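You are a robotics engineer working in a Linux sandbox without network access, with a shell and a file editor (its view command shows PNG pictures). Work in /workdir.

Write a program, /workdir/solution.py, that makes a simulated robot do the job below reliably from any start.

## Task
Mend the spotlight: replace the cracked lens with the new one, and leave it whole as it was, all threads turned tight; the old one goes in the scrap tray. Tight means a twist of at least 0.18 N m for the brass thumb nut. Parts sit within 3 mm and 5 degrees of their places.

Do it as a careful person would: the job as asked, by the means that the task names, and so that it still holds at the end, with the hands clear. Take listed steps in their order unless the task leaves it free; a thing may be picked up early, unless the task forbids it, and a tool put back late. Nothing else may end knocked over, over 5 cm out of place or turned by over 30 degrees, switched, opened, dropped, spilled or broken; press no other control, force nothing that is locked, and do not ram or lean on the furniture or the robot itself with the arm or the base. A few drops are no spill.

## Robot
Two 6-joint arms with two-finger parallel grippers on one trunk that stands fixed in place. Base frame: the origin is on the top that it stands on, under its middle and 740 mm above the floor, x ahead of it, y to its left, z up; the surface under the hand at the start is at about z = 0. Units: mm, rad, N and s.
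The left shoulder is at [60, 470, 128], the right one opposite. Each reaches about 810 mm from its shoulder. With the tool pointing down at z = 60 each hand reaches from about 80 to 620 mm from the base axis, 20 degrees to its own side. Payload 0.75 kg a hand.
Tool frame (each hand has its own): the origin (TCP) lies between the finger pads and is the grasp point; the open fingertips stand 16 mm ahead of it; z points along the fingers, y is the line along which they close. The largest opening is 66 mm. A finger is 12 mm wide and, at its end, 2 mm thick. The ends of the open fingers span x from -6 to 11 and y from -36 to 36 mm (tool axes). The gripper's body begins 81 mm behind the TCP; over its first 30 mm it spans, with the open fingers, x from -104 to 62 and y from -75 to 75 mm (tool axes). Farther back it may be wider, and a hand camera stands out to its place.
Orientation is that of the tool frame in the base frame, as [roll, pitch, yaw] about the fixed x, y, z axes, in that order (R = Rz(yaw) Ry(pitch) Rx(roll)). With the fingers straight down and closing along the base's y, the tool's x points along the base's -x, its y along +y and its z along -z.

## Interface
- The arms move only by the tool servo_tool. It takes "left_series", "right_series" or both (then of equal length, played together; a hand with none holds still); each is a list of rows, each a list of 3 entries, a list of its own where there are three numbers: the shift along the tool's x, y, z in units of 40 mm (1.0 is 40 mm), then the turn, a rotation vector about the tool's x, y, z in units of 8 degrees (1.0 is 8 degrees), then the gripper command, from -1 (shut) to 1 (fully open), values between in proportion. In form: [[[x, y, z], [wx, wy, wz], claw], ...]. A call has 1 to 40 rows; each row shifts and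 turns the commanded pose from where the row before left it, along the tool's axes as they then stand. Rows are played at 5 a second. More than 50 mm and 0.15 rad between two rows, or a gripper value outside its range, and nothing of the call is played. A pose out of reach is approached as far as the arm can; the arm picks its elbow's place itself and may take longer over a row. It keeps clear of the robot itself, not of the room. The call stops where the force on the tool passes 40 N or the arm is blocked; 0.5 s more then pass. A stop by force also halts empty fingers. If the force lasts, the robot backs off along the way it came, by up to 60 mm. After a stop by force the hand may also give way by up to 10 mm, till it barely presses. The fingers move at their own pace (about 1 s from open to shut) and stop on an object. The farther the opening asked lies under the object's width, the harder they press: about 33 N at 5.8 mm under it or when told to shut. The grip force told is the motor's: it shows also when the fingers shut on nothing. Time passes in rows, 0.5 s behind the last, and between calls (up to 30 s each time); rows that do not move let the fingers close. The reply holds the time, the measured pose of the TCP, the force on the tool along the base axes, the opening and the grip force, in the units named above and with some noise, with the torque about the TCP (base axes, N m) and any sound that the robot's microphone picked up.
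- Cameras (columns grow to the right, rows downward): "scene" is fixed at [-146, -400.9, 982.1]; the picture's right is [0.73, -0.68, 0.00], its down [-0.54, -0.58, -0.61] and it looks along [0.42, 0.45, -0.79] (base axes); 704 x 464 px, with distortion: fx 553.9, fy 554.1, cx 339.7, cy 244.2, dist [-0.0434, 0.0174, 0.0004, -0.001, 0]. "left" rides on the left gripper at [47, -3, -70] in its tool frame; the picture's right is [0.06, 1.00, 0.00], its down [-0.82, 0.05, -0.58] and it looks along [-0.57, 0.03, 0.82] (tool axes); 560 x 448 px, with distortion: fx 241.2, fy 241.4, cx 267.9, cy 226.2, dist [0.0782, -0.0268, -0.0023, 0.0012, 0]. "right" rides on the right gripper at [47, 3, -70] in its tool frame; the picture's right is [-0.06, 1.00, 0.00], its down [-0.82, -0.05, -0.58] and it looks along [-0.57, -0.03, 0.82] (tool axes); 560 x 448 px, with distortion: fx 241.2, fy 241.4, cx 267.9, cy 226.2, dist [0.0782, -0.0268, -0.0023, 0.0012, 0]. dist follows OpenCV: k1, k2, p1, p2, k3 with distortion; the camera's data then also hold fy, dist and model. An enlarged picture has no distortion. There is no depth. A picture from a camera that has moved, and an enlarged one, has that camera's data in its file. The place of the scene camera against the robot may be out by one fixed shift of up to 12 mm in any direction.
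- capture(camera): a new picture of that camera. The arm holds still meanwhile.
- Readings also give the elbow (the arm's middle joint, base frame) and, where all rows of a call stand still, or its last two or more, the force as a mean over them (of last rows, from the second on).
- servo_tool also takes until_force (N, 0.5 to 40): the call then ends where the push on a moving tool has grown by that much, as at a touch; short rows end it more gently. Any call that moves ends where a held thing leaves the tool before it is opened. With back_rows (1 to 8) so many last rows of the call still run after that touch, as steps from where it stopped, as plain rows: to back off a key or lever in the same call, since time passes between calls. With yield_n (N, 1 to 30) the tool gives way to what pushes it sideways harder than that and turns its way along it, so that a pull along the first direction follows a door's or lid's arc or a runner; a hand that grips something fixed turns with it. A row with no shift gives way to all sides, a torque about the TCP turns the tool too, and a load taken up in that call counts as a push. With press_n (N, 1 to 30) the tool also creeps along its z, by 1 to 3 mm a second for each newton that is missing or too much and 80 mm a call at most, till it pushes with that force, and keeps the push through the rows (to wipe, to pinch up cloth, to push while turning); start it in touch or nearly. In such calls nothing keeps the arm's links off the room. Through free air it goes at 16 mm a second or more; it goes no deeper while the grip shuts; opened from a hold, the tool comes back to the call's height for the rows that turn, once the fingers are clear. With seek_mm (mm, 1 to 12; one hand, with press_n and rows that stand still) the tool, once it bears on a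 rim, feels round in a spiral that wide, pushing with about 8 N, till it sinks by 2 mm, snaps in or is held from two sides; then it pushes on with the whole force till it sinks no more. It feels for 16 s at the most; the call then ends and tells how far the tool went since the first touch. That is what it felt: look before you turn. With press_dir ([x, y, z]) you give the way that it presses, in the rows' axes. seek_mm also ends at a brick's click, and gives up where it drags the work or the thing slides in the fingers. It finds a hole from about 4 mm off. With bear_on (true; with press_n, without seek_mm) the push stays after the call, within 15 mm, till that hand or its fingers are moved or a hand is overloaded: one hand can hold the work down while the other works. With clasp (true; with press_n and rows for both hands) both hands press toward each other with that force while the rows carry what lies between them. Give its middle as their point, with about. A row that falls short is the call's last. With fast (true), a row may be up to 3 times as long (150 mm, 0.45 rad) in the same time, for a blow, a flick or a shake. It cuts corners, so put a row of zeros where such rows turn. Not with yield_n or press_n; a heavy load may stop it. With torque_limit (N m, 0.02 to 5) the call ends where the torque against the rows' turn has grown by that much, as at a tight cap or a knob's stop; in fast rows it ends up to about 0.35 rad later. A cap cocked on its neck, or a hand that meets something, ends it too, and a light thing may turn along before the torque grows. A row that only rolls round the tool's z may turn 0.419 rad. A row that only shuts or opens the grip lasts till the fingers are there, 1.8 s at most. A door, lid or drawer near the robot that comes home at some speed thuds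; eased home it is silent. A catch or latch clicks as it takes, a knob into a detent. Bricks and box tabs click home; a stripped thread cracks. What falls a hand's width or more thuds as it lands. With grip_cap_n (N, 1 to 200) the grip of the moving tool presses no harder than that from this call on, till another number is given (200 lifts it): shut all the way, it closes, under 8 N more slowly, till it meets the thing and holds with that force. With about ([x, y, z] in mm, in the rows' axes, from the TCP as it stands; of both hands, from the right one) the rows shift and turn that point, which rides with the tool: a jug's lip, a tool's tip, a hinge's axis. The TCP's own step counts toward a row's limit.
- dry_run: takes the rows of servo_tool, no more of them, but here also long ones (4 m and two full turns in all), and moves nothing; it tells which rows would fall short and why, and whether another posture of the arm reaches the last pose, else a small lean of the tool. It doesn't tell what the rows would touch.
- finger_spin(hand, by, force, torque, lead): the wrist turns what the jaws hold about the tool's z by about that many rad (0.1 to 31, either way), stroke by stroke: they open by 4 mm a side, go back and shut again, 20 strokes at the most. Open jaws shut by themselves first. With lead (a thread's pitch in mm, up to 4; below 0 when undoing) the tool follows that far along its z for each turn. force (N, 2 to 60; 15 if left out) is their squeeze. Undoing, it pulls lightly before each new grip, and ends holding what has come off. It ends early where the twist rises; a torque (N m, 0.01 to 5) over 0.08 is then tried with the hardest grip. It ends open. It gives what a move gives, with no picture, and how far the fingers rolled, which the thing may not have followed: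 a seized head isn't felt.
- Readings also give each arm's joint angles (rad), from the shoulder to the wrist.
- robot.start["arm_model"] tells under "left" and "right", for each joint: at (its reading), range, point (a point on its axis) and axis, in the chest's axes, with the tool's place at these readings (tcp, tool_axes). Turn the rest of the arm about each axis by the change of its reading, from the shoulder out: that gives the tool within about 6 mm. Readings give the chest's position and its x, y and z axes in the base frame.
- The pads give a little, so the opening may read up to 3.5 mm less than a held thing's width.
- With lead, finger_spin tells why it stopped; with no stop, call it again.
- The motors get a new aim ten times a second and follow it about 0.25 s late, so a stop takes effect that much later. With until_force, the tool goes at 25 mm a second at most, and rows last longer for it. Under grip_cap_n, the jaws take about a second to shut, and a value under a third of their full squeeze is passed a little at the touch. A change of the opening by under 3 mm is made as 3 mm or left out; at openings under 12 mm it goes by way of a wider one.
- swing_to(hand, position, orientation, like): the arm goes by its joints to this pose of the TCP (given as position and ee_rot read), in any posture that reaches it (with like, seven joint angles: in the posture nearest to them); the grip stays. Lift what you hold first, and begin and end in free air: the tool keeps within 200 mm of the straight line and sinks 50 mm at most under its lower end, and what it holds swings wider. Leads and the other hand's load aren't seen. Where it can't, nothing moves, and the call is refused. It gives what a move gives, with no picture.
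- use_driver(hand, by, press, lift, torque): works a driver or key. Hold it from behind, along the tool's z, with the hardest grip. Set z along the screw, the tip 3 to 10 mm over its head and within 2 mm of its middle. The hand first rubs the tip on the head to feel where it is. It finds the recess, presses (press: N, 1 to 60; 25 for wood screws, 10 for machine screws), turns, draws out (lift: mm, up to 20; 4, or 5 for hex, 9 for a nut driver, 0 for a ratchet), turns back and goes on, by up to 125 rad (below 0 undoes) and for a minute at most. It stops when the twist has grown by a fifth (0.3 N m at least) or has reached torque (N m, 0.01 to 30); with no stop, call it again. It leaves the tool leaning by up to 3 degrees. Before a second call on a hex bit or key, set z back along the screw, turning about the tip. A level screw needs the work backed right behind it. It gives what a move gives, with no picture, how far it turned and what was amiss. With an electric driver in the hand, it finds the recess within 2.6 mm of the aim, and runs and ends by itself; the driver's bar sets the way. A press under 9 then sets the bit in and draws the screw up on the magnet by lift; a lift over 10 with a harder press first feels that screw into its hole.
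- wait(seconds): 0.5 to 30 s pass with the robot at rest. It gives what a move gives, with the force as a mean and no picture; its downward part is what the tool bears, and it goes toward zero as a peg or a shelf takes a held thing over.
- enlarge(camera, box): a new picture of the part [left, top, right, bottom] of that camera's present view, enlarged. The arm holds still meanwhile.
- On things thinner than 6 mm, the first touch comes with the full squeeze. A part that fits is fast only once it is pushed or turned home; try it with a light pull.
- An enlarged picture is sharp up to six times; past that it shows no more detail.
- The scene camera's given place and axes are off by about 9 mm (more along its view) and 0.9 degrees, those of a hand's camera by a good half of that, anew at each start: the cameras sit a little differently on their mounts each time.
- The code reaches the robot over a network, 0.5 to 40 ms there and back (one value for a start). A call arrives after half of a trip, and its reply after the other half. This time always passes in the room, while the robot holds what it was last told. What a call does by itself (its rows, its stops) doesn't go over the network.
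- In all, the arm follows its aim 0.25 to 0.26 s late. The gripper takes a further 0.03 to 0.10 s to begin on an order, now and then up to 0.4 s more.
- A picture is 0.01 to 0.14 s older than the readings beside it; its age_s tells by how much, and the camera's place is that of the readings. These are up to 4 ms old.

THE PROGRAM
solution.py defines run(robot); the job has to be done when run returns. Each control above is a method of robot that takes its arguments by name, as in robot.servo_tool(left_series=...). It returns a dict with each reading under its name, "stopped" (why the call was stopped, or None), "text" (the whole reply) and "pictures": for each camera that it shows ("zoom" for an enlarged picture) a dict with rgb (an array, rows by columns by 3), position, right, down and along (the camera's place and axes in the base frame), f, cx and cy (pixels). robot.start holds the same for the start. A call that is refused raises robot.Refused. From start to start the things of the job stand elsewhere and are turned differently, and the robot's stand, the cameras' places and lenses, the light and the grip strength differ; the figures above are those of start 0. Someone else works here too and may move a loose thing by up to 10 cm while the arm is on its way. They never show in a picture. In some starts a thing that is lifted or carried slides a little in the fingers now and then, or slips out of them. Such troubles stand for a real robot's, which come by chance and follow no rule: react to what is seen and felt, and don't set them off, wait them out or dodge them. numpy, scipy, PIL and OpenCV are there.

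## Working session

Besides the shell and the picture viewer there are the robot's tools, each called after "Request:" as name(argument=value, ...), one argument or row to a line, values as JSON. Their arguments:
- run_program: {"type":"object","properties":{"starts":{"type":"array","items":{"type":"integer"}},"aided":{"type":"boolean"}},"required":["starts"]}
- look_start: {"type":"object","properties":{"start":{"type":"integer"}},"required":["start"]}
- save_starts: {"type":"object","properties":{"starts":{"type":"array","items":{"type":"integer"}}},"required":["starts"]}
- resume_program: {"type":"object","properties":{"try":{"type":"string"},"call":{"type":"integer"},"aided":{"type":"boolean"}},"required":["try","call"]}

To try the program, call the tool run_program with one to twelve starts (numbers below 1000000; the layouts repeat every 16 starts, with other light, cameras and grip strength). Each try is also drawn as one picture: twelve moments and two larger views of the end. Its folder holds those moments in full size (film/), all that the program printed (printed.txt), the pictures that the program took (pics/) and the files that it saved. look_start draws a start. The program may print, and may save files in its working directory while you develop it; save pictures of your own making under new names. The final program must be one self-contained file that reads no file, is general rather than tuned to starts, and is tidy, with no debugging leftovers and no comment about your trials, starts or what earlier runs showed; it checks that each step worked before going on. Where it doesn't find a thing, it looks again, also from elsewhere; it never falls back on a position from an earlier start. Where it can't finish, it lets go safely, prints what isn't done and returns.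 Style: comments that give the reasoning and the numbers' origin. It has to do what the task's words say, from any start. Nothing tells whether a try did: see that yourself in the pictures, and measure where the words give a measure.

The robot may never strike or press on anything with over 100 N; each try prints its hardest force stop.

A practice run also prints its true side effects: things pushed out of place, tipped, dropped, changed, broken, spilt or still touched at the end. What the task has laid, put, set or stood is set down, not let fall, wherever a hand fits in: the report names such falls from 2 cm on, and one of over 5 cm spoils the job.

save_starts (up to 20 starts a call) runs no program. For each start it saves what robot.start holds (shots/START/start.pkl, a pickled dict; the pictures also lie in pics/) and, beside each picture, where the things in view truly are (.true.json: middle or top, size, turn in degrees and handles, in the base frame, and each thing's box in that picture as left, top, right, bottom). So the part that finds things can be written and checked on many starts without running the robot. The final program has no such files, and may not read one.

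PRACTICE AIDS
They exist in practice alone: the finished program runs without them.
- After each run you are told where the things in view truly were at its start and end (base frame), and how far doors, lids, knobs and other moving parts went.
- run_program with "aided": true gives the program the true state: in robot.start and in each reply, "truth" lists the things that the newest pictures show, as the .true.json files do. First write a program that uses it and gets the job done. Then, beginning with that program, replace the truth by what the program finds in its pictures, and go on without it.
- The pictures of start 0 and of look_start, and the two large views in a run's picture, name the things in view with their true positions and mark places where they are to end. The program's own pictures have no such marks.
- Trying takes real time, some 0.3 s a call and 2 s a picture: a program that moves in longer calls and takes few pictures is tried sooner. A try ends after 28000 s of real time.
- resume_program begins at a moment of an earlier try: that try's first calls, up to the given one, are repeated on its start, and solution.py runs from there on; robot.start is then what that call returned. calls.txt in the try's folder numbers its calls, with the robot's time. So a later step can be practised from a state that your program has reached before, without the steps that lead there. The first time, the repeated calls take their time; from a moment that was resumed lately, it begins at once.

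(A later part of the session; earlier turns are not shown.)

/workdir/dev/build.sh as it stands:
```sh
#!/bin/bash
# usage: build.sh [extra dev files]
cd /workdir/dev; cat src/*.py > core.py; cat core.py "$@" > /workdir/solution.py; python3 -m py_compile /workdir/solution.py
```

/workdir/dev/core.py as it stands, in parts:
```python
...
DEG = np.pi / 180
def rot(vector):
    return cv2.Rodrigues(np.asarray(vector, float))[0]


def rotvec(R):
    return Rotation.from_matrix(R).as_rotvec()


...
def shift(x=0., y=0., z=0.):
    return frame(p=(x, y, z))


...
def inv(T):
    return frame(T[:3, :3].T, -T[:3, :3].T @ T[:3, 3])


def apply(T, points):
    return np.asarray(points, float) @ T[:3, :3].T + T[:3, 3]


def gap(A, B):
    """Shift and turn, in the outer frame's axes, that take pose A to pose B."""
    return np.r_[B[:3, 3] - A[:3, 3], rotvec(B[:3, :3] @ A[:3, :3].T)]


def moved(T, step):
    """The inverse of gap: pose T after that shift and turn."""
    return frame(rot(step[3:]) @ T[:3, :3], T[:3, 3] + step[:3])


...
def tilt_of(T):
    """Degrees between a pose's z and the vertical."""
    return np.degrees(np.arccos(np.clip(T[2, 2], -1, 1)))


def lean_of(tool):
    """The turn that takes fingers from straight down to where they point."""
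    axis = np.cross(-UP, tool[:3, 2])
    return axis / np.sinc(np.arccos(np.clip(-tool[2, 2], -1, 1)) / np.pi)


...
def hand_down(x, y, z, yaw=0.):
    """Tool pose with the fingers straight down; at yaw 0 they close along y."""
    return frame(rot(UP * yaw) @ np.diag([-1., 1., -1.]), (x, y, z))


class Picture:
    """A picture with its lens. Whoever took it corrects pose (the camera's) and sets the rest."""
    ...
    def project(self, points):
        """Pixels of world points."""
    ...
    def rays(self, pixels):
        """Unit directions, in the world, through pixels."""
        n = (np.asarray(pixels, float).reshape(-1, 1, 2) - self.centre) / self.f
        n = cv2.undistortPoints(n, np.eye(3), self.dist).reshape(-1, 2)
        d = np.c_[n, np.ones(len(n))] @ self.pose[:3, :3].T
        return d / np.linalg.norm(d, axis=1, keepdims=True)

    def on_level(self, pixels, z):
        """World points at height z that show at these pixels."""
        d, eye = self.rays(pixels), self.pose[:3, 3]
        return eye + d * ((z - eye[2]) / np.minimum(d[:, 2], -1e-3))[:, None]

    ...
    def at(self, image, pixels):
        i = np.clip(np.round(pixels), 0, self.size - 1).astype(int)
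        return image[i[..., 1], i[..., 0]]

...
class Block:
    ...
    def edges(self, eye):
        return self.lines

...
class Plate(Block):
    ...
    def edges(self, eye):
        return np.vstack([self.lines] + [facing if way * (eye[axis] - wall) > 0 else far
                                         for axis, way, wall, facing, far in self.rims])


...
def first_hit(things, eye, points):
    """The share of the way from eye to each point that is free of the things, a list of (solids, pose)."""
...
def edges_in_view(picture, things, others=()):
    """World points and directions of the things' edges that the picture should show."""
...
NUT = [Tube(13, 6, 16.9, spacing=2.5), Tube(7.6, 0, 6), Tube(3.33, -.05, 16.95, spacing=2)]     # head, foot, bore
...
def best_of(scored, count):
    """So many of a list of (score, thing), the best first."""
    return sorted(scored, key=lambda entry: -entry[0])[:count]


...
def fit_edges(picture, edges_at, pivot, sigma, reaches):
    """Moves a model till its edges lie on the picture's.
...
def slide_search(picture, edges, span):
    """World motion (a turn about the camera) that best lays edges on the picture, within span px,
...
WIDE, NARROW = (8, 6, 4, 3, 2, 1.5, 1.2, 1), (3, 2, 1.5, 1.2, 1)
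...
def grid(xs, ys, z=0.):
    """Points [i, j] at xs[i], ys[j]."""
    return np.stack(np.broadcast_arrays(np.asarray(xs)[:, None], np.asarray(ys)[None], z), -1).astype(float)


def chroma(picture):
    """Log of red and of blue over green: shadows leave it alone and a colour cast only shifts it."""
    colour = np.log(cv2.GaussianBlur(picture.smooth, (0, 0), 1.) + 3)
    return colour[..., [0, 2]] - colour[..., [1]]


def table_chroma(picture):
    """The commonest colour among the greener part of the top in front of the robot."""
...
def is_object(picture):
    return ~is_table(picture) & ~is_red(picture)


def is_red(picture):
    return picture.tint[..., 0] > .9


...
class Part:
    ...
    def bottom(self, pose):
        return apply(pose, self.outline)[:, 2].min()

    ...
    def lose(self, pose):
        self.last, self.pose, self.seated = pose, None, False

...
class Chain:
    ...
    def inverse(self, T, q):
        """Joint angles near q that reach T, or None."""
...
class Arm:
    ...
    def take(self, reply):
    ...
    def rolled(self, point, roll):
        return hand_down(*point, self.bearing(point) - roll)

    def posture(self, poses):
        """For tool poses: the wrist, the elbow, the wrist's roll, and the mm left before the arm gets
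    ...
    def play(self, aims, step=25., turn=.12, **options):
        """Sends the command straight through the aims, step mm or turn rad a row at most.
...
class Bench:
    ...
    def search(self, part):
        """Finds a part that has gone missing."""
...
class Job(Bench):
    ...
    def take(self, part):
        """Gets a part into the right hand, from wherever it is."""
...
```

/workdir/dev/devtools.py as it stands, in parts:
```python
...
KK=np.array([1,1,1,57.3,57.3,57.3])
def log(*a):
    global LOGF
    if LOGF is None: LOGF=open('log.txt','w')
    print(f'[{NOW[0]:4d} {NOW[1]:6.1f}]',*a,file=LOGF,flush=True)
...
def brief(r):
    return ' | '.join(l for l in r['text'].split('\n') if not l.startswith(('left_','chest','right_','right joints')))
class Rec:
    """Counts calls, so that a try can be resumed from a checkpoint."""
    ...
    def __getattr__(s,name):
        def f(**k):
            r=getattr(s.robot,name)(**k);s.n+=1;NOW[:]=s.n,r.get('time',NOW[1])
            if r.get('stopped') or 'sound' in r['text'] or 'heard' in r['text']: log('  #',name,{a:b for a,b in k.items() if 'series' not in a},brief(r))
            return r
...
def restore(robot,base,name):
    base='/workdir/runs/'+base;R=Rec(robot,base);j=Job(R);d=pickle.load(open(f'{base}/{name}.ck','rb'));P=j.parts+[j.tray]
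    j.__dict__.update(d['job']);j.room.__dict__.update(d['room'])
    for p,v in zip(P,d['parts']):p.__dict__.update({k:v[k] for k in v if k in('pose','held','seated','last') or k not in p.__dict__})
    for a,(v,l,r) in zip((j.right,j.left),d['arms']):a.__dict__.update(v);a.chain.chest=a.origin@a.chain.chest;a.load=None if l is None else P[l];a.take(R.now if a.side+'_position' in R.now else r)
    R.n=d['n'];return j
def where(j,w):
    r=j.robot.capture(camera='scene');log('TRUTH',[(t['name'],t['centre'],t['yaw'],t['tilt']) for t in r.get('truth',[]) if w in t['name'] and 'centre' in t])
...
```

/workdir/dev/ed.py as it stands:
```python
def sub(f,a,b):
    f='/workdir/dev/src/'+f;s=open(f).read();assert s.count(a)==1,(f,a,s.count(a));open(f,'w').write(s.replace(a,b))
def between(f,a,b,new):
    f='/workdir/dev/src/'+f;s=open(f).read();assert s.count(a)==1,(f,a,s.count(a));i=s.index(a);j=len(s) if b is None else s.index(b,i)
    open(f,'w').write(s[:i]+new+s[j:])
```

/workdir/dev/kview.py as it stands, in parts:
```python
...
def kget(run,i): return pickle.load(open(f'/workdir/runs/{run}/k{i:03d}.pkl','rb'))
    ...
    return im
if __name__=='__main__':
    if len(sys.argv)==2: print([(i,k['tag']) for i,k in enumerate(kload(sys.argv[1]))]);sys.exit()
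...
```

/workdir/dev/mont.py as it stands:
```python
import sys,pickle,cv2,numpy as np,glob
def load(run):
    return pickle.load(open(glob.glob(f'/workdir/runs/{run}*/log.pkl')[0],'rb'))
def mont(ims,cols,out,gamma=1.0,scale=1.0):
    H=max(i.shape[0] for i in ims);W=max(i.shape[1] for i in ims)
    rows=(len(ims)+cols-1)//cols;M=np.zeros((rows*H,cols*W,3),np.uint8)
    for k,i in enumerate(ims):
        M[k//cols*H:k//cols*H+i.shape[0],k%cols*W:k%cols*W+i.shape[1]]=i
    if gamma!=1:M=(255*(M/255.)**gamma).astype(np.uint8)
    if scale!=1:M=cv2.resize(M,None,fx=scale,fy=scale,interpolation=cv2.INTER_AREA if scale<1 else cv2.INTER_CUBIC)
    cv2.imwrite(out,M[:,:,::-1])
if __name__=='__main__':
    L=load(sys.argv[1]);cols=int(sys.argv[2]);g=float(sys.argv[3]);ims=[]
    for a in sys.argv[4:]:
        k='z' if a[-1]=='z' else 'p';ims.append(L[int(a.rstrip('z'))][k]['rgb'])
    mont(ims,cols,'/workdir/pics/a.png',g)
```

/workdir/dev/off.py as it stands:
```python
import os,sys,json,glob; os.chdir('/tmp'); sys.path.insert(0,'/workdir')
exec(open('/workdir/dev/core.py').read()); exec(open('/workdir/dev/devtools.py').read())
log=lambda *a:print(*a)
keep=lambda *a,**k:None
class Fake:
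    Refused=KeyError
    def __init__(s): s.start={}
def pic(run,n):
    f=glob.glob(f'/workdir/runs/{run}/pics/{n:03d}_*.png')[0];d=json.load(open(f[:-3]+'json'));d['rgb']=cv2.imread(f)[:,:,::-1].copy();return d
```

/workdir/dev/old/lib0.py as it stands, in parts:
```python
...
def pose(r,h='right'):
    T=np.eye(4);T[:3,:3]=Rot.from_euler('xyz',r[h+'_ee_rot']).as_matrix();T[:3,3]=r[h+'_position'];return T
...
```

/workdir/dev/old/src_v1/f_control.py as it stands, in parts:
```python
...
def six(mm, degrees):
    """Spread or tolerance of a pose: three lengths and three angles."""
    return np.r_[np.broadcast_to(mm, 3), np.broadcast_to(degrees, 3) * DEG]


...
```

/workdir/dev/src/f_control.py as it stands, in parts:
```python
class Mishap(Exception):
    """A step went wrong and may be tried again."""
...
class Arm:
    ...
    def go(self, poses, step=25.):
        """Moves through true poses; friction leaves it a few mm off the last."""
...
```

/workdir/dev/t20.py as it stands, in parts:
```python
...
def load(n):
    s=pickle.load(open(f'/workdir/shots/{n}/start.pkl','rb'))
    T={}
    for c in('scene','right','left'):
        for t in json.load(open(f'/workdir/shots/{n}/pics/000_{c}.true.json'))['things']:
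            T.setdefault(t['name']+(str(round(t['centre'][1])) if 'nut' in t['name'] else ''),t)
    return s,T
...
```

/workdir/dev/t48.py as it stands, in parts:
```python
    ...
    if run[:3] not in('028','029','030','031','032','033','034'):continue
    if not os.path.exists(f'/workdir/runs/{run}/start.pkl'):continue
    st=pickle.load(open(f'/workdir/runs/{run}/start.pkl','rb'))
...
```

```bash
cd /workdir/dev && sed -n '243,248p' ../runs/037_start99/calls.txt | cut -c1-200; ls ../runs/037_start99/pics | tr '\n' ' ' | grep -o '0[5-8][0-9]_[a-z]*.png' | tr '\n' ' '; grep -A6 'wrist leant' ../runs/037_start99/log.txt | tail -3 | cut -c1-250; cat pm.py
```

```text
243 439.9 s servo_tool
244 443.4 s servo_tool
245 444.2 s servo_tool
246 444.9 s servo_tool
247 446.1 s wait
248 446.2 s capture
050_right.png 051_scene.png 057_zoom.png [ 250  449.1]   travel right [ 114.28 -275.01  125.04] -> [ 129.21 -250.13  151.32] roll -0.39 n 46 top 168 min -7 [-7, 2, 14, 22, 24, 20, 20, 18, 19, 18, 22, 24, 24, 28, 32, 32, 32, 32, 32, 32, 32, 32, 32]
[ 254  459.9]   measure retainer 0.15 12 [18.12  0.87  4.17 -1.65 -5.09 -2.4 ]
[ 254  459.9]       pic 30 measure retainer
import sys,cv2,glob
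from mont import mont
run=glob.glob(f'/workdir/runs/{sys.argv[1]}*')[0];ims=[cv2.imread(glob.glob(f'{run}/pics/{int(n):03d}_*.png')[0])[:,:,::-1] for n in sys.argv[4:]]
mont(ims,int(sys.argv[2]),'/workdir/pics/a.png',1.0,float(sys.argv[3]))
```

```bash
cd /workdir/dev && ls ../runs/037_start99/pics | grep png | sed -n '34,52p' | tr '\n' ' '; ls ../runs/037_start99/film; python3 pm.py 037_start99 2 1 50 51
```

```text
223_zoom.png 227_zoom.png 228_scene.png 231_right.png 234_right.png 236_zoom.png 241_zoom.png 245_zoom.png 257_zoom.png 261_right.png 267_scene.png 272_right.png 273_scene.png 275_right.png 277_zoom.png 283_right.png 290_zoom.png 295_right.png 296_scene.png 00_0s.png
01_36s.png
02_94s.png
03_142s.png
04_203s.png
05_318s.png
06_427s.png
07_590s.png
08_673s.png
09_792s.png
10_988s.png
11_1106s.png
```

View /workdir/pics/a.png

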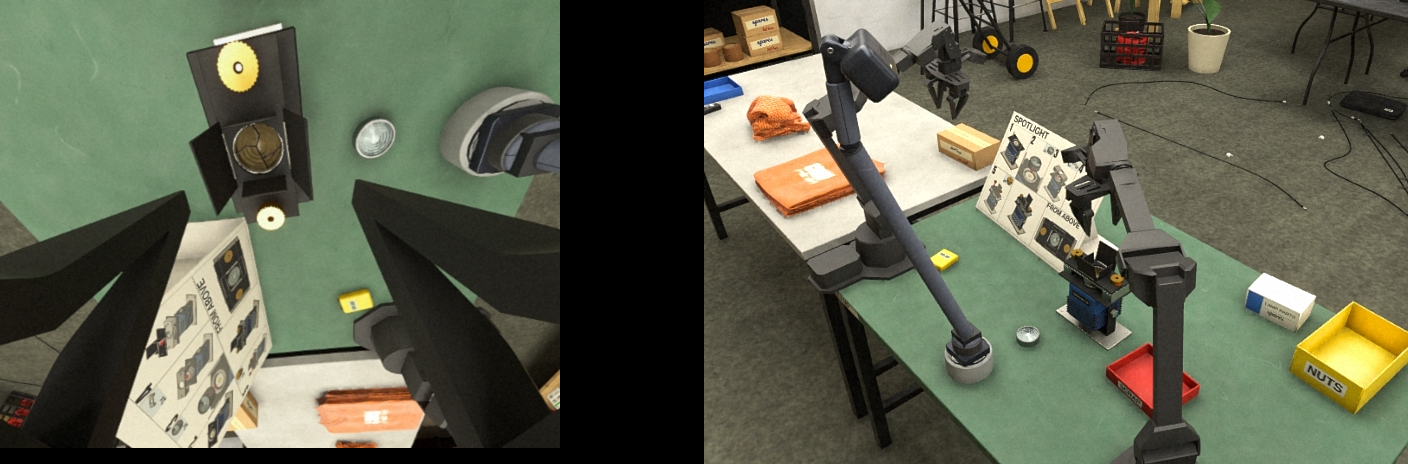

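```bash
cd /workdir/dev && grep -n 'capture\|enlarge' ../runs/037_start99/calls.txt | awk '$1+0>230 && $1+0<270' | cut -c1-60; ls ../runs/037_start99/pics | grep png | sort -n | awk '$1+0>215 && $1+0<345' | tr '\n' ' '; ls ../runs/037_start99/ | grep -v '^k' | tr '\n' ' '; sed -n '/\[ 242 /,/\[ 250 /p' ../runs/037_start99/log.txt | cut -c1-420 | grep -v ' pic '
```

```text
232:232 426.6 s capture
237:237 431.5 s capture
238:238 431.6 s capture
240:240 433.9 s capture
242:242 435.7 s enlarge
248:248 446.2 s capture
254:254 459.9 s enlarge
259:259 465.1 s capture
260:260 465.2 s capture
262:262 467.4 s capture
264:264 469.4 s enlarge
268:268 506.6 s enlarge
220_right.png 223_zoom.png 227_zoom.png 228_scene.png 231_right.png 234_right.png 236_zoom.png 241_zoom.png 245_zoom.png 257_zoom.png 261_right.png 267_scene.png 272_right.png 273_scene.png 275_right.png 277_zoom.png 283_right.png 290_zoom.png 295_right.png 296_scene.png 298_right.png 300_zoom.png 305_zoom.png 309_zoom.png 317_zoom.png 322_scene.png 329_right.png 333_zoom.png calls.txt film film.png log.txt map.png pics printed.txt s0.ck s1.ck s10.ck s11.ck s2.ck s3.ck s4.ck s5.ck s6.ck s7.ck s8.ck s9.ck solution.py start.pkl [ 242  435.7]   identify retainer 108 [(0.7, 211, 90, [0.9, 4.6]), (0.52, 185, 180, [-4.1, 5.6]), (0.28, 204, 90, [-2.8, 4.8]), (0.26, 199, 90, [-4.1, 4.4])] [ 158.15 -333.94   75.01] 94
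[ 242  435.7]   move retainer right cost 2.2 room 32 open 66.0 tilt 94 lean [-42.09 -14.44] pinch [ 0.   0.  19.5] 55.5
[ 243  439.9]   travel right [ 173.75 -308.33  247.1 ] -> [ 129.21 -250.13  151.32] roll -0.39 n 22 top 247 min 6 [6, 31, 32, 32, 32, 32, 32, 32, 32, 32, 32]
[ 244  443.4]   # servo_tool {} time: 443.4 | the right wrist leant on something, up to 47 N | hardest press of base, trunk or arm so far: 47 N | stops so far: 1 | stopped in row 13 (right hand): the arm was blocked (hand on something outside); the commanded pose is now the measured one
[ 244  443.4] MISHAP a move was stopped: stopped in row 13 (right hand): the arm was blocked (hand on something outside); the commanded pose is now the measured one
[ 248  446.1]   move retainer right cost 2.2 room 32 open 66.0 tilt 94 lean [-42.09 -14.44] pinch [ 0.   0.  19.5] 55.5
[ 249  447.2]   rise first -13 -5
[ 250  449.1]   travel right [ 114.28 -275.01  125.04] -> [ 129.21 -250.13  151.32] roll -0.39 n 46 top 168 min -7 [-7, 2, 14, 22, 24, 20, 20, 18, 19, 18, 22, 24, 24, 28, 32, 32, 32, 32, 32, 32, 32, 32, 32]
```

```bash
cd /workdir/dev && cat > t51.py <<'EOF'
exec(open('/workdir/dev/off.py').read())
run='037_start99';j=restore(Fake(),run,'s7');a=j.right
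for n in (234,261):
    d=pic(run,n);print(n,{k:v for k,v in d.items() if k in('position','along','time')})
T=a.rolled((129,-250,151),0)
for y in range(0,360,5):
    T=hand_down(129,-250,151,y*DEG);T[:3,:3]=rot(np.array([-42.09,-14.44,0])*DEG)@T[:3,:3]
    w,e,r,l=a.posture(T[None])
    if abs(r[0]+.39)<.06:print(y,w,e,r,l,a.chain.inverse(T,a.q))
print(a.chain.range)
EOF
python3 t51.py; python3 pm.py 037_start99 2 1 228 261 267 234
```

```text
234 {'position': [200.7, -167.2, 277.3], 'along': [0.4794, -0.3637, -0.7987]}
261 {'position': [156.6, -393.9, 329.8], 'along': [0.186, 0.2266, -0.9561]}
110 [[  83.51 -117.41  293.65]] [[  65.57 -387.6   422.78]] [-0.39] [97.92] [ 1.5   0.08  1.94 -0.29  1.85 -0.39]
[[-3.05  3.05]
 [-1.82  1.22]
 [ 0.03  3.11]
 [-3.05  3.05]
 [-1.83  2.2 ]
 [-3.05  3.05]]
```

View /workdir/pics/a.png

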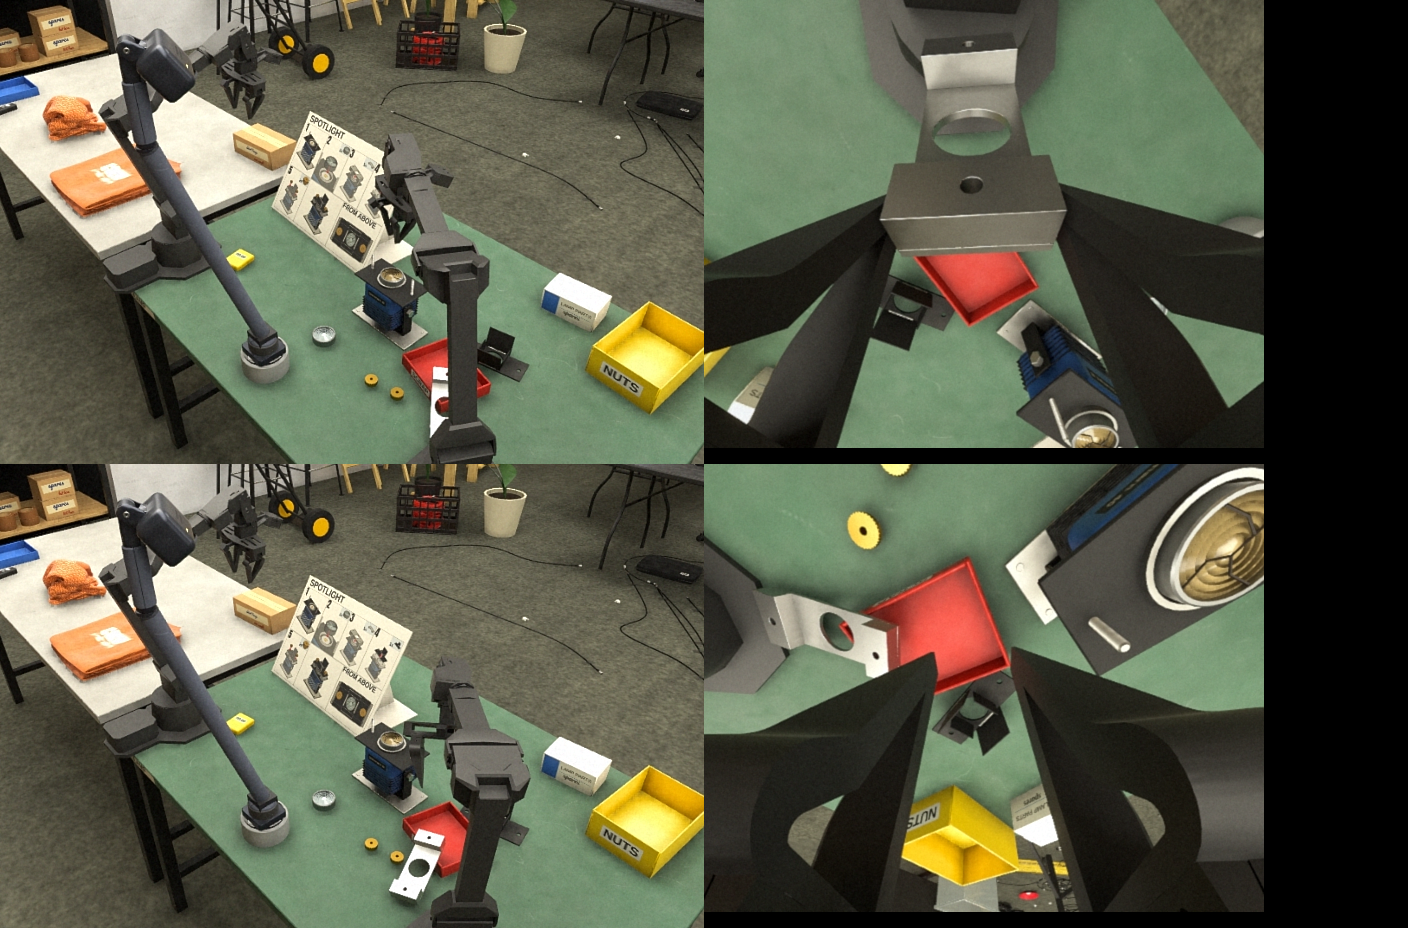

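```bash
cd /workdir/dev && cat > t51.py <<'EOF'
exec(open('/workdir/dev/off.py').read())
run='037_start99';j=restore(Fake(),run,'s7');a=j.right
for n in (275,283):
    P=Picture(pic(run,n));T=P.pose@inv(a.told_mount);print(n,T[:3,3],lean_of(T)/DEG,a.posture(T[None]),a.chain.inverse(T,np.array([1.2,0,1.9,0,1.5,0])))
EOF
python3 t51.py; python3 pm.py 037_start99 2 1 275 283
```

```text
275 [ 178.2  -310.57  247.24] [-28.97  32.06   0.  ] (array([[ 279.81, -218.78,  393.01]]), array([[  83.94, -442.65,  431.95]]), array([0.28]), array([-24.51])) [ 0.85 -0.08  1.78  0.1   2.19  0.28]
283 [ 119.5  -276.39   97.51] [-42.69  63.32   0.  ] (array([[ 280.66, -167.74,  144.67]]), array([[ 167.02, -323.42,  374.57]]), array([0.43]), array([75.33])) [0.94 0.44 2.01 0.37 1.99 0.42]
```

View /workdir/pics/a.png

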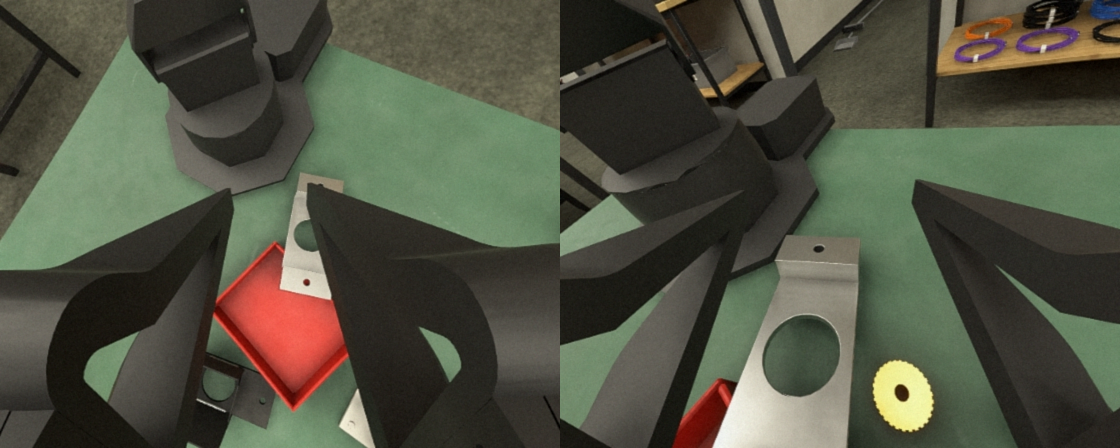

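```bash
cd /workdir/dev && sed -n '/\[ 204 /,/\[ 242 /p' ../runs/037_start99/log.txt | cut -c1-250 | grep -v ' pic \|identify'; cat > t51.py <<'EOF'
exec(open('/workdir/dev/off.py').read())
run='037_start99';j=restore(Fake(),run,'s7');a=j.right
for n in (241,245,257,261,272,275):
    d=pic(run,n)
    if n in(261,272,275):
        P=Picture(d);T=P.pose@inv(a.told_mount);print(n,T[:3,3],lean_of(T)/DEG,a.posture(T[None])[2:])
EOF
python3 t51.py
```

```text
[ 204  353.0]   move retainer right cost 7.4 room 17 open 66.0 tilt 161 lean [-20.16  23.96] pinch [ -0.  -57.   11.5] 55.5
[ 205  384.2]   travel right [ 233.28 -191.54  211.04] -> [ 263.25 -267.1   141.96] roll 0.05 n 21 top 211 min 32 [32, 32, 32, 32, 32, 32, 32, 32, 32, 32, 32]
[ 208  390.3]   measure retainer 0.76 1 [ 0.36 -0.16  0.49 -0.38 -0.42 -0.07]
[ 212  394.9]   measure retainer 0.76 1 [-0.11 -0.4  -0.16 -0.32  0.26  0.04]
[ 215  398.4]   at grip [-0.96 -0.94 -1.56 -0.23  0.57  0.3 ]
[ 216  399.1]       sink [ 226.66 -298.07   59.94] 0.0 [2.1 1.3 3.6]
[ 217  400.6]   shut retainer 55.8 [ 226.58 -298.21   59.51]
[ 218  402.1]   place for retainer [ 232.02 -466.11   73.1 ] tilt 90 lean [ 39.14 -10.59] clear 28 cost 223
[ 218  402.1]   rise first -255 -225
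[ 219  404.6]   travel right [ 222.4  -302.23  116.71] -> [ 234.15 -458.21  181.4 ] roll -2.06 n 59 top 315 min -225 [-225, -200, -180, -155, -135, -110, -90, -65, -45, -52, -40, -50, -65, -30, 5, 11, 25, 23, 14, 9, 9, 14, 23, 32, 32, 32, 32, 32, 32,
[ 223  412.0]   measure retainer 0.78 100 [ 12.15  13.02 -12.31  14.71 -14.89  -1.54]
[ 223  412.0]   held [34.83  0.35 61.73] tilt 109.6 w 55.8
[ 223  412.0] MISHAP the retainer has swung round in the fingers
[ 227  419.1]   place for retainer [ 247.02 -466.11   73.1 ] tilt 90 lean [18.84 -5.25] clear 32 cost 227
[ 227  419.1]   rise first -165 -135
[ 228  421.8]   travel right [ 180.35 -356.95  267.52] -> [ 250.14 -454.35  182.93] roll -1.63 n 44 top 362 min -145 [-145, -120, -100, -75, -55, -55, -55, -40, 5, 22, 18, 18, 22, 29, 32, 32, 32, 32, 32, 32, 32, 32]
[ 232  426.6] DROP retainer from [-166.83 -269.15  223.07] -> [([-136.0, -219.0, 31.0], 21.0, 165)]
[ 233  428.4] MISHAP the retainer has left the fingers
[ 238  431.5] scene fit(0.74 n657) [ 12.78 -30.24 -12.99]
261 [ 169.57 -375.17  248.32] [-11.63  13.96   0.  ] (array([-0.14]), array([37.12]))
272 [ 178.05 -310.83  247.05] [-29.   32.1   0. ] (array([0.28]), array([-24.44]))
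275 [ 178.2  -310.57  247.24] [-28.97  32.06   0.  ] (array([0.28]), array([-24.51]))
```

```bash
cd /workdir/dev && cat > y9.py <<'EOF'


def run(robot):
    robot=Rec(robot);j=Job(robot);a=j.right
    def st(t):log(t,'read',a.read[:3,3],lean_of(a.read)[:2]/DEG,'aim-read',gap(a.read,a.aim)*KK,'|',brief(a.reply)[:400],[k for k in a.reply if not k.startswith(('left','right','chest'))])
    A=a.rolled((260,-400,250),0);a.play([A]);st('start')
    B=a.rolled((130,-440,120),0);a.play([B]);st('into base')
    a.play([A]);st('back')
    r=robot.swing_to(hand='right',position=a.reply['right_position'],orientation=a.reply['right_ee_rot'],like=a.reply['right_joint angles']);a.take(r);a.aim=a.read.copy();st('swing')
    a.play([A]);st('start')
    C=A.copy();C[:3,:3]=rot(np.array([-20,60,0])*DEG)@C[:3,:3];a.play([C]);st('wrist limit')
    a.play([A]);st('back')
    D=a.rolled((720,-400,330),0);a.play([D]);st('far')
    a.play([A]);st('back')
EOF
./build.sh devtools.py y9.py
```

```text
(no output)
```

Request:
run_program(
  starts=[6],
  aided=true,
)

```text
start 6: the program ran to its end; ended at 21 s after 9 calls; force stops 0; side effects: none; picture: runs/038_start6/film.png
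truly, at the start (base frame, mm): new lens middle [175.0, -58.0, 9.0], turned 95.0 degrees; lens retainer middle [290.0, -80.0, 137.0], turned -90.0 degrees; light shade middle [290.0, -80.0, 174.0], turned -90.0 degrees; brass thumb nut middle [290.0, -20.0, 160.0], turned -90.0 degrees; brass thumb nut middle [290.0, -140.0, 160.0], turned -90.0 degrees; cracked lens middle [290.0, -80.0, 134.0], turned -90.0 degrees; scrap tray top [377.0, -350.0, 4.0], turned -95.0 degrees; scrap tray middle [377.0, -350.0, 15.0], turned -95.0 degrees; stopwatch middle [160.0, 340.0, 9.0], turned -78.0 degrees
truly, at the end (base frame, mm): new lens middle [175.0, -58.0, 9.0], turned 95.0 degrees; lens retainer middle [290.0, -80.0, 137.0], turned -90.0 degrees; light shade middle [290.0, -80.0, 174.0], turned -90.0 degrees; brass thumb nut middle [290.0, -20.0, 160.0], turned -90.0 degrees; brass thumb nut middle [290.0, -140.0, 160.0], turned -90.0 degrees; cracked lens middle [290.0, -80.0, 134.0], turned -90.0 degrees; scrap tray top [377.0, -350.0, 4.0], turned -95.0 degrees; scrap tray middle [377.0, -350.0, 15.0], turned -95.0 degrees; stopwatch middle [160.0, 340.0, 9.0], turned -78.0 degrees
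```

```bash
cd /workdir/dev && cut -c1-520 ../runs/038_start6/log.txt
```

```text
[   1    2.2] start read [ 260.  -398.3  251.4] [0.05 0.14] aim-read [ 0.   -1.7  -1.4  -0.05 -0.14  0.02] | time: 2.2 ['stopped', 'text', 'time', 'truth', 'pictures']
[   2    4.3] into base read [ 131.3 -439.1  119.9] [ 0.43 -0.5 ] aim-read [-1.3  -0.9   0.1  -0.44  0.5   0.46] | time: 4.3 ['stopped', 'text', 'time', 'truth', 'pictures']
[   3    6.5] back read [ 257.2 -399.   248.2] [0.26 0.22] aim-read [ 2.8  -1.    1.8  -0.26 -0.22 -0.61] | time: 6.5 ['stopped', 'text', 'time', 'truth', 'pictures']
[   4    7.2] swing read [ 257.3 -399.3  247.7] [0.1  0.34] aim-read [0. 0. 0. 0. 0. 0.] | time: 7.2 ['stopped', 'text', 'time', 'truth', 'pictures']
[   5    7.9] start read [ 257.5 -399.6  247.5] [-0.01  0.3 ] aim-read [ 2.5  -0.4   2.5   0.01 -0.3  -0.49] | time: 7.9 ['stopped', 'text', 'time', 'truth', 'pictures']
[   6   10.0] wrist limit read [ 257.8 -399.6  245.4] [-13.7   40.13] aim-read [ 2.2  -0.4   4.6  -6.6  19.77 -0.36] | time: 10.0 | right hand out of reach, approached as far as the arm can: row 8 (row 8: joint 5 at its end (1 is at the shoulder); short by 1.0 mm and 0.105 rad) ['stopped', 'text', 'time', 'truth', 'pictures']
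[   7   12.6] back read [ 259.8 -401.   246.6] [  6.42 -19.06] aim-read [ 0.2   1.    3.4  -6.44 19.05  0.11] | time: 12.6 ['stopped', 'text', 'time', 'truth', 'pictures']
[   8   15.9] far read [ 522.7 -408.6  395.8] [  6.73 -19.46] aim-read [197.3    8.6  -65.8   -5.83  19.76  -5.21] | time: 15.9 | right hand out of reach, approached as far as the arm can: row 13 (row 13: the arm is stretched; short by 17.0 mm and 0.0 rad) ['stopped', 'text', 'time', 'truth', 'pictures']
[   9   20.6] back read [ 125.3 -431.5  165.3] [  6.78 -19.88] aim-read [134.7   31.5   84.7   -5.96  20.15  -4.66] | time: 20.6 | right hand out of reach, approached as far as the arm can: row 19 (row 19: the arm can't take that pose from this posture; short by 8.0 mm and 0.0 rad) ['stopped', 'text', 'time', 'truth', 'pictures']
```

```bash
cd /workdir/dev && cat > e12.py <<'EOF'
from ed import *
between('f_control.py',"            if self.reply['stopped']:\n                self.aim = self.read.copy()\n            if self.load","            if self.load and self.width","""            # After a stop, and after a row that has fallen short, the robot goes on from where it has got to.
            off, short = gap(self.aim, self.read), 'out of reach' in self.reply['text']
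            if self.reply['stopped'] or short or len(rows) > first + 40 and self.load and self.empty:
                self.aim = self.read.copy()
""")
EOF
cat > e12.py <<'EOF'
from ed import *
between('f_control.py','    def play(self, aims','    def go(self','''    def play(self, aims, step=25., turn=.12, **options):
        """Sends the command straight through the aims, step mm or turn rad a row at most.
        False if one of the options ended the call."""
        steps = [self.aim]
        for aim in aims:
            way = gap(steps[-1], aim)
            count = int(np.ceil(max(1, np.linalg.norm(way[:3]) / step, np.linalg.norm(way[3:]) / turn)))
            for _ in range(count):
                steps.append(moved(steps[-1], way / count))
        return all(self.send(steps[first:first + 40], options) for first in range(1, len(steps), 40))

    def send(self, aims, options):
        steps = [inv(a) @ b for a, b in zip([self.aim] + aims, aims)]
        rows = [[(step[:3, 3] / 40).tolist(), (rotvec(step[:3, :3]) / (8 * DEG)).tolist(), self.claw] for step in steps]
        self.take(self.robot.servo_tool(**{self.side + '_series': rows}, **options))
        # After a stop, and also after a row that has fallen short, the robot goes on from where it has got to.
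        stopped, short = self.reply['stopped'], 'out of reach' in self.reply['text']
        self.aim = self.read.copy() if stopped or short else aims[-1]
        if self.load and self.width < max(self.gripped - 7, self.gripped / 2):
            part, self.load = self.load, None
            part.lose(self.tool @ part.held)
            raise Mishap(f'the {part.name} has left the fingers')
        if stopped and not options:
            raise Mishap(f'a move was stopped: {stopped}')
        if short and np.linalg.norm(gap(aims[-1], self.read) / six(10., 5.)) > 1:
            raise Mishap(f"the {self.side} arm can't get there")
        return not stopped

''')
EOF
python3 e12.py; sed -i "s/if r.get('stopped') or 'sound' in r\['text'\]/if r.get('stopped') or 'out of reach' in r['text'] or 'sound' in r['text']/" devtools.py; ./build.sh devtools.py y5.py
cat > t52.py <<'EOF'
# collects identify calls with the truth of the drop before them
import re,os,pickle,numpy as np
out=[]
for run in sorted(os.listdir('/workdir/runs')):
    if run[:3] not in('034','037'):continue
    drop=None;spot=None
    for l in open(f'/workdir/runs/{run}/log.txt'):
        if 'errors' in l and spot is None:spot=np.array([float(v) for v in re.findall(r'\[([^\]]*)\]',l)[-1].split()]+[0])
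        m=re.search(r'DROP (.*) from .* -> (\[.*\])',l)
        if m:drop=(m[1],[(np.array(c)+spot,t) for c,y,t in eval(m[2])])
        if ' shut ' in l or 'keeps the fingers' in l or 'fingers missed' in l:drop=None
        m=re.search(r'pic (\d+) identify (.*)',l)
        if m and drop and drop[0]==m[2].strip() and drop[1]:out.append((run,int(m[1]),drop[0],drop[1]))
pickle.dump(out,open('/tmp/ids.pkl','wb'))
import collections;print(len(out),collections.Counter(o[2] for o in out))
EOF
python3 t52.py
```

```text
289 Counter({'left nut': 176, 'right nut': 55, 'retainer': 35, 'new lens': 11, 'cracked lens': 9, 'shade': 3})
```

```bash
cd /workdir/dev && cat > t53.py <<'EOF'
exec(open('/workdir/dev/off.py').read())
sys.path.insert(0,'/workdir/dev');import kview,time,re
log=lambda *a:None
def SS(l): return [(globals()[n],p) for n,p in l]
TAB={}
def K(run,i):
    d=kview.kget(run,i);p=kview.pic(d);p.__class__=Picture
    if run not in TAB:TAB[run]=table_chroma(Picture(pickle.load(open(f'/workdir/runs/{run}/start.pkl','rb'))['pictures']['right']))
    p.tint=chroma(p)-TAB[run];return d,p
def distinct(picture, edges):
    if len(edges)<12:return edges
    cell=1.5*picture.f[0]/np.linalg.norm(edges[:,:3].mean(0)-picture.pose[:3,3])
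    return edges[np.sort(np.unique(np.round(picture.project(edges[:,:3])/cell)@(1,1e4),return_index=True)[1])]
def evidence(picture,part):
    if part.solids is NUT:
        glare=picture.smooth[...,0]>245
        yellow=(picture.tint@(1,-1)>np.where(glare,.4,.8))&~is_red(picture)
        return np.where(yellow,1,np.where(glare&~is_red(picture),0,-1))
    return np.where(is_object(picture),1,-1)
def likeness(picture,part,pose,others,ev):
    u=picture.project(apply(pose,part.outline));cell=np.ptp(u,axis=0).max()/40
    pixels=grid(*[np.arange(a-4*cell,b+4*cell,cell) for a,b in zip(u.min(0),u.max(0))])[...,:2]
    eye=picture.pose[:3,3];ends=eye+2000*picture.rays(pixels)
    own,rest=(first_hit(t,eye,ends).reshape(pixels.shape[:2]) for t in([(part.solids,pose)],others))
    e=picture.at(ev*picture.free,pixels)*((pixels>0)&(pixels<picture.size-1)).all(-1)
    inside=e[own<rest];band=e[ndimage.binary_dilation(own<1,iterations=4)&~ndimage.binary_dilation(own<1)&((rest==1)|(part.solids is NUT))]
    return (inside<0).sum()/((inside!=0).sum()+1),(band>0).sum()/((band!=0).sum()+10),(inside!=0).sum()/(own<1).sum()
def cands(picture,part,guesses,span,sigma,others):
    eye,slid=picture.pose[:3,3],[];ev=evidence(picture,part)
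    for guess in guesses:
        centre=part.centre(guess)
        motion,votes=slide_search(picture,distinct(picture,edges_in_view(picture,[(part.solids,guess)],others)),int(span*picture.f[0]/np.linalg.norm(centre-eye)))
        way=picture.on_level(picture.project(apply(motion,centre)),centre[2])[0]-centre
        slid.append((votes,shift(*way)@guess))
    out=[]
    for v,guess in best_of(slid,14+len(slid)//50):
        seen=guess
        for reaches in(WIDE,WIDE[2:]):
            fit=fit_edges(picture,lambda m:distinct(picture,edges_in_view(picture,[(part.solids,m@seen)],others)),part.centre(seen),sigma,reaches);seen=fit.motion@seen
        off=np.r_[part.bottom(seen)-part.bottom(guess),np.linalg.norm(gap(guess,seen)[3:5])]
        out.append((fit.score,fit.count,((off/sigma[2:4])**2).sum(),*likeness(picture,part,seen,others,ev),seen))
    return out
J=restore(Fake(),'037_start99','s11');PARTS={p.name:p for p in J.parts}
if __name__=='__main__':
    ids=pickle.load(open('/tmp/ids.pkl','rb'));h=int(sys.argv[1]);res=[]
    for run,k,name,truth in ids[h::2]:
        d,p=K(run,k);part=PARTS[name]
        res.append((run,k,name,truth,len(d['guesses']),cands(p,part,d['guesses'],d['span'],d['sigma'],SS(d['others']))))
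    pickle.dump(res,open(f'/tmp/res{h}.pkl','wb'))
EOF
export OMP_NUM_THREADS=1; (time python3 t53.py 0) 2>&1 | tail -4 & python3 t53.py 1; wait
cat > t54.py <<'EOF'
import sys;src=open('/workdir/dev/t53.py').read().split("if __name__")[0];exec(src)
res=sum((pickle.load(open(f'/tmp/res{h}.pkl','rb')) for h in(0,1)),[])
def true(part,c,truth):
    t=tilt_of(c[-1]);return any(np.linalg.norm(part.centre(c[-1])-x)<22 and (abs(t-tt)<14 or part.round and abs(180-t-tt)<14) for x,tt in truth)
def score(c):return c[0]*min(1,c[1]/50)-.01*c[2]
T=[];F=[]
for run,k,name,truth,n,cs in res:
    part=PARTS[name];t=[c for c in cs if true(part,c,truth)];f=[c for c in cs if not true(part,c,truth)]
    if t:T.append((run[-2:],k,name,n,max(t,key=score)))
    if f:F.append((run[-2:],k,name,n,max(f,key=lambda c:score(c)-.7*c[3]-.5*c[4])))
print(len(T),len(F))
for o in sorted(T,key=lambda o:score(o[4])-.7*o[4][3]-.5*o[4][4])[:40]:print('T',o[:4],round(score(o[4]),2),np.round(o[4][:6],2),round(tilt_of(o[4][-1])))
for o in sorted(F,key=lambda o:-(score(o[4])-.7*o[4][3]-.5*o[4][4]))[:22]:print('F',o[:4],round(score(o[4]),2),np.round(o[4][:6],2),round(tilt_of(o[4][-1])))
EOF
python3 t54.py
```

```text
real	8m23.540s
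user	7m21.757s
sys	0m2.663s
Still running in the background as job /tmp/bash_jobs.1000/e313c4a39c4f (pid 10376).
```

```bash
tail -n +5 /tmp/bash_jobs.1000/e313c4a39c4f/stdout | cut -c1-120; tail -3 /tmp/bash_jobs.1000/e313c4a39c4f/stderr
```

```text
68 288
T ('99', 32, 'retainer', 108) 0.18 [  0.21 269.     2.86   0.64   0.33   0.89] 177
T ('91', 50, 'retainer', 2304) 0.2 [  0.24 193.     3.19   0.67   0.25   0.69] 12
T ('91', 38, 'retainer', 108) 0.12 [  0.15 178.     2.7    0.37   0.15   0.83] 2
T ('01', 25, 'left nut', 55) 0.26 [ 0.27 48.    0.18  0.48  0.18  0.62] 89
T ('88', 89, 'left nut', 55) 0.32 [ 0.33 58.    0.37  0.5   0.24  0.74] 88
T ('01', 27, 'left nut', 55) 0.34 [ 0.35 69.    0.75  0.37  0.24  0.92] 93
T ('88', 85, 'left nut', 55) 0.46 [ 0.57 41.    0.83  0.46  0.25  0.67] 90
T ('01', 15, 'left nut', 55) 0.33 [ 0.34 62.    0.28  0.28  0.21  0.87] 93
T ('01', 13, 'left nut', 55) 0.33 [ 0.57 30.    1.43  0.27  0.07  0.45] 88
T ('98', 44, 'right nut', 50) 0.65 [ 0.66 61.    0.93  0.57  0.    0.19] 1
T ('98', 50, 'right nut', 50) 0.66 [ 0.68 60.    1.38  0.55  0.    0.19] 1
T ('98', 51, 'right nut', 324) 0.67 [ 0.72 60.    4.86  0.57  0.    0.19] 2
T ('98', 45, 'right nut', 324) 0.68 [ 0.73 62.    4.73  0.56  0.    0.2 ] 2
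T ('98', 48, 'right nut', 324) 0.68 [ 0.72 61.    4.7   0.52  0.    0.19] 2
T ('98', 47, 'right nut', 50) 0.69 [ 0.7  63.    1.44  0.52  0.    0.19] 2
T ('98', 53, 'right nut', 50) 0.67 [ 0.69 60.    2.23  0.46  0.    0.21] 2
T ('00', 21, 'left nut', 55) 0.69 [ 0.72 54.    3.01  0.49  0.    0.24] 3
T ('90', 24, 'new lens', 324) 0.51 [  0.57 142.     5.61   0.13   0.03   0.96] 176
T ('00', 15, 'left nut', 55) 0.73 [ 0.76 52.    2.85  0.45  0.    0.26] 2
T ('85', 14, 'right nut', 50) 0.58 [ 0.6  83.    2.19  0.23  0.    0.45] 180
T ('86', 45, 'right nut', 50) 0.87 [ 0.87 66.    0.18  0.61  0.    1.  ] 1
T ('86', 27, 'cracked lens', 324) 0.56 [  0.59 141.     2.79   0.06   0.09   0.95] 174
T ('99', 29, 'retainer', 108) 0.51 [  0.62 138.    11.1    0.04   0.     0.59] 175
T ('99', 24, 'retainer', 2304) 0.75 [  0.77 216.     1.61   0.09   0.31   0.81] 161
T ('95', 65, 'right nut', 55) 0.64 [ 0.79 41.    0.7   0.13  0.01  0.51] 5
T ('91', 64, 'retainer', 108) 0.6 [  0.75 205.    14.64   0.     0.05   0.87] 7
T ('85', 18, 'right nut', 50) 0.66 [ 0.66 66.    0.03  0.11  0.    0.88] 90
T ('91', 60, 'retainer', 108) 0.67 [  0.88 251.    20.82   0.07   0.05   0.94] 3
T ('97', 51, 'left nut', 50) 0.69 [ 0.71 81.    1.86  0.12  0.    0.87] 179
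T ('91', 37, 'retainer', 108) 0.67 [  0.76 282.     8.78   0.04   0.02   1.  ] 174
T ('90', 23, 'new lens', 26) 0.74 [  0.74 140.     0.16   0.11   0.     0.95] 0
T ('88', 32, 'right nut', 50) 0.7 [ 0.7  90.    0.25  0.04  0.    1.  ] 180
T ('99', 33, 'retainer', 2304) 0.75 [  0.75 235.     0.42   0.02   0.1    0.93] 164
T ('87', 34, 'new lens', 26) 0.73 [  0.73 146.     0.05   0.07   0.     1.  ] 180
T ('94', 17, 'right nut', 50) 0.71 [ 0.72 90.    0.93  0.02  0.    1.  ] 179
T ('91', 37, 'retainer', 2304) 0.8 [  0.83 213.     2.41   0.11   0.05   0.69] 6
T ('91', 45, 'retainer', 2304) 0.82 [  0.84 211.     2.4    0.12   0.05   0.73] 6
T ('94', 44, 'left nut', 50) 0.77 [ 0.78 70.    0.32  0.08  0.    0.99] 90
T ('90', 23, 'new lens', 26) 0.79 [  0.79 148.     0.25   0.09   0.     1.  ] 180
T ('89', 38, 'shade', 98) 0.73 [  0.74 150.     0.26   0.     0.     0.72] 0
F ('94', 54, 'retainer', 98) 0.66 [  0.74 113.     8.25   0.08   0.     0.69] 16
F ('91', 41, 'retainer', 2304) 0.63 [  0.72 207.     8.64   0.1    0.01   0.64] 175
F ('91', 50, 'retainer', 2304) 0.62 [  0.71 205.     8.88   0.09   0.04   0.64] 175
F ('99', 29, 'retainer', 108) 0.55 [  0.56 106.     1.39   0.03   0.     0.6 ] 2
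F ('91', 45, 'retainer', 2304) 0.63 [  0.72 206.     8.66   0.11   0.05   0.66] 174
F ('94', 38, 'retainer', 98) 0.61 [  0.7  127.     9.23   0.12   0.     0.68] 18
F ('91', 37, 'retainer', 2304) 0.62 [  0.7  203.     8.74   0.1    0.05   0.64] 175
F ('95', 29, 'retainer', 98) 0.6 [  0.69 126.     9.51   0.16   0.     0.71] 17
F ('91', 34, 'retainer', 2304) 0.5 [ 0.62 89.   11.53  0.03  0.    0.31] 10
F ('01', 78, 'left nut', 50) 0.62 [ 0.65 64.    3.11  0.28  0.    1.  ] 52
F ('00', 31, 'left nut', 50) 0.43 [ 0.46 49.    1.32  0.02  0.    0.67] 91
F ('95', 38, 'cracked lens', 28) 0.4 [ 0.4  66.    0.23  0.01  0.01  0.65] 87
F ('98', 48, 'right nut', 324) 0.7 [ 0.72 53.    1.71  0.45  0.02  0.12] 19
F ('88', 32, 'right nut', 50) 0.4 [ 0.41 67.    0.55  0.05  0.    1.  ] 50
F ('89', 38, 'shade', 98) 0.38 [  0.39 173.     1.6    0.03   0.     0.66] 17
F ('94', 17, 'right nut', 50) 0.38 [ 0.45 64.    6.91  0.04  0.    1.  ] 48
F ('96', 33, 'left nut', 50) 0.37 [ 0.42 87.    4.63  0.03  0.01  1.  ] 94
F ('93', 28, 'left nut', 324) 0.58 [ 0.59 66.    1.55  0.34  0.    1.  ] 60
F ('86', 27, 'cracked lens', 324) 0.37 [  0.41 127.     3.46   0.05   0.01   0.97] 31
F ('94', 37, 'left nut', 50) 0.51 [ 0.54 49.    2.28  0.25  0.    1.  ] 48
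F ('98', 51, 'right nut', 324) 0.66 [ 0.71 50.    4.68  0.46  0.04  0.12] 19
F ('93', 17, 'left nut', 50) 0.33 [ 0.34 62.    0.29  0.02  0.02  1.  ] 1
```

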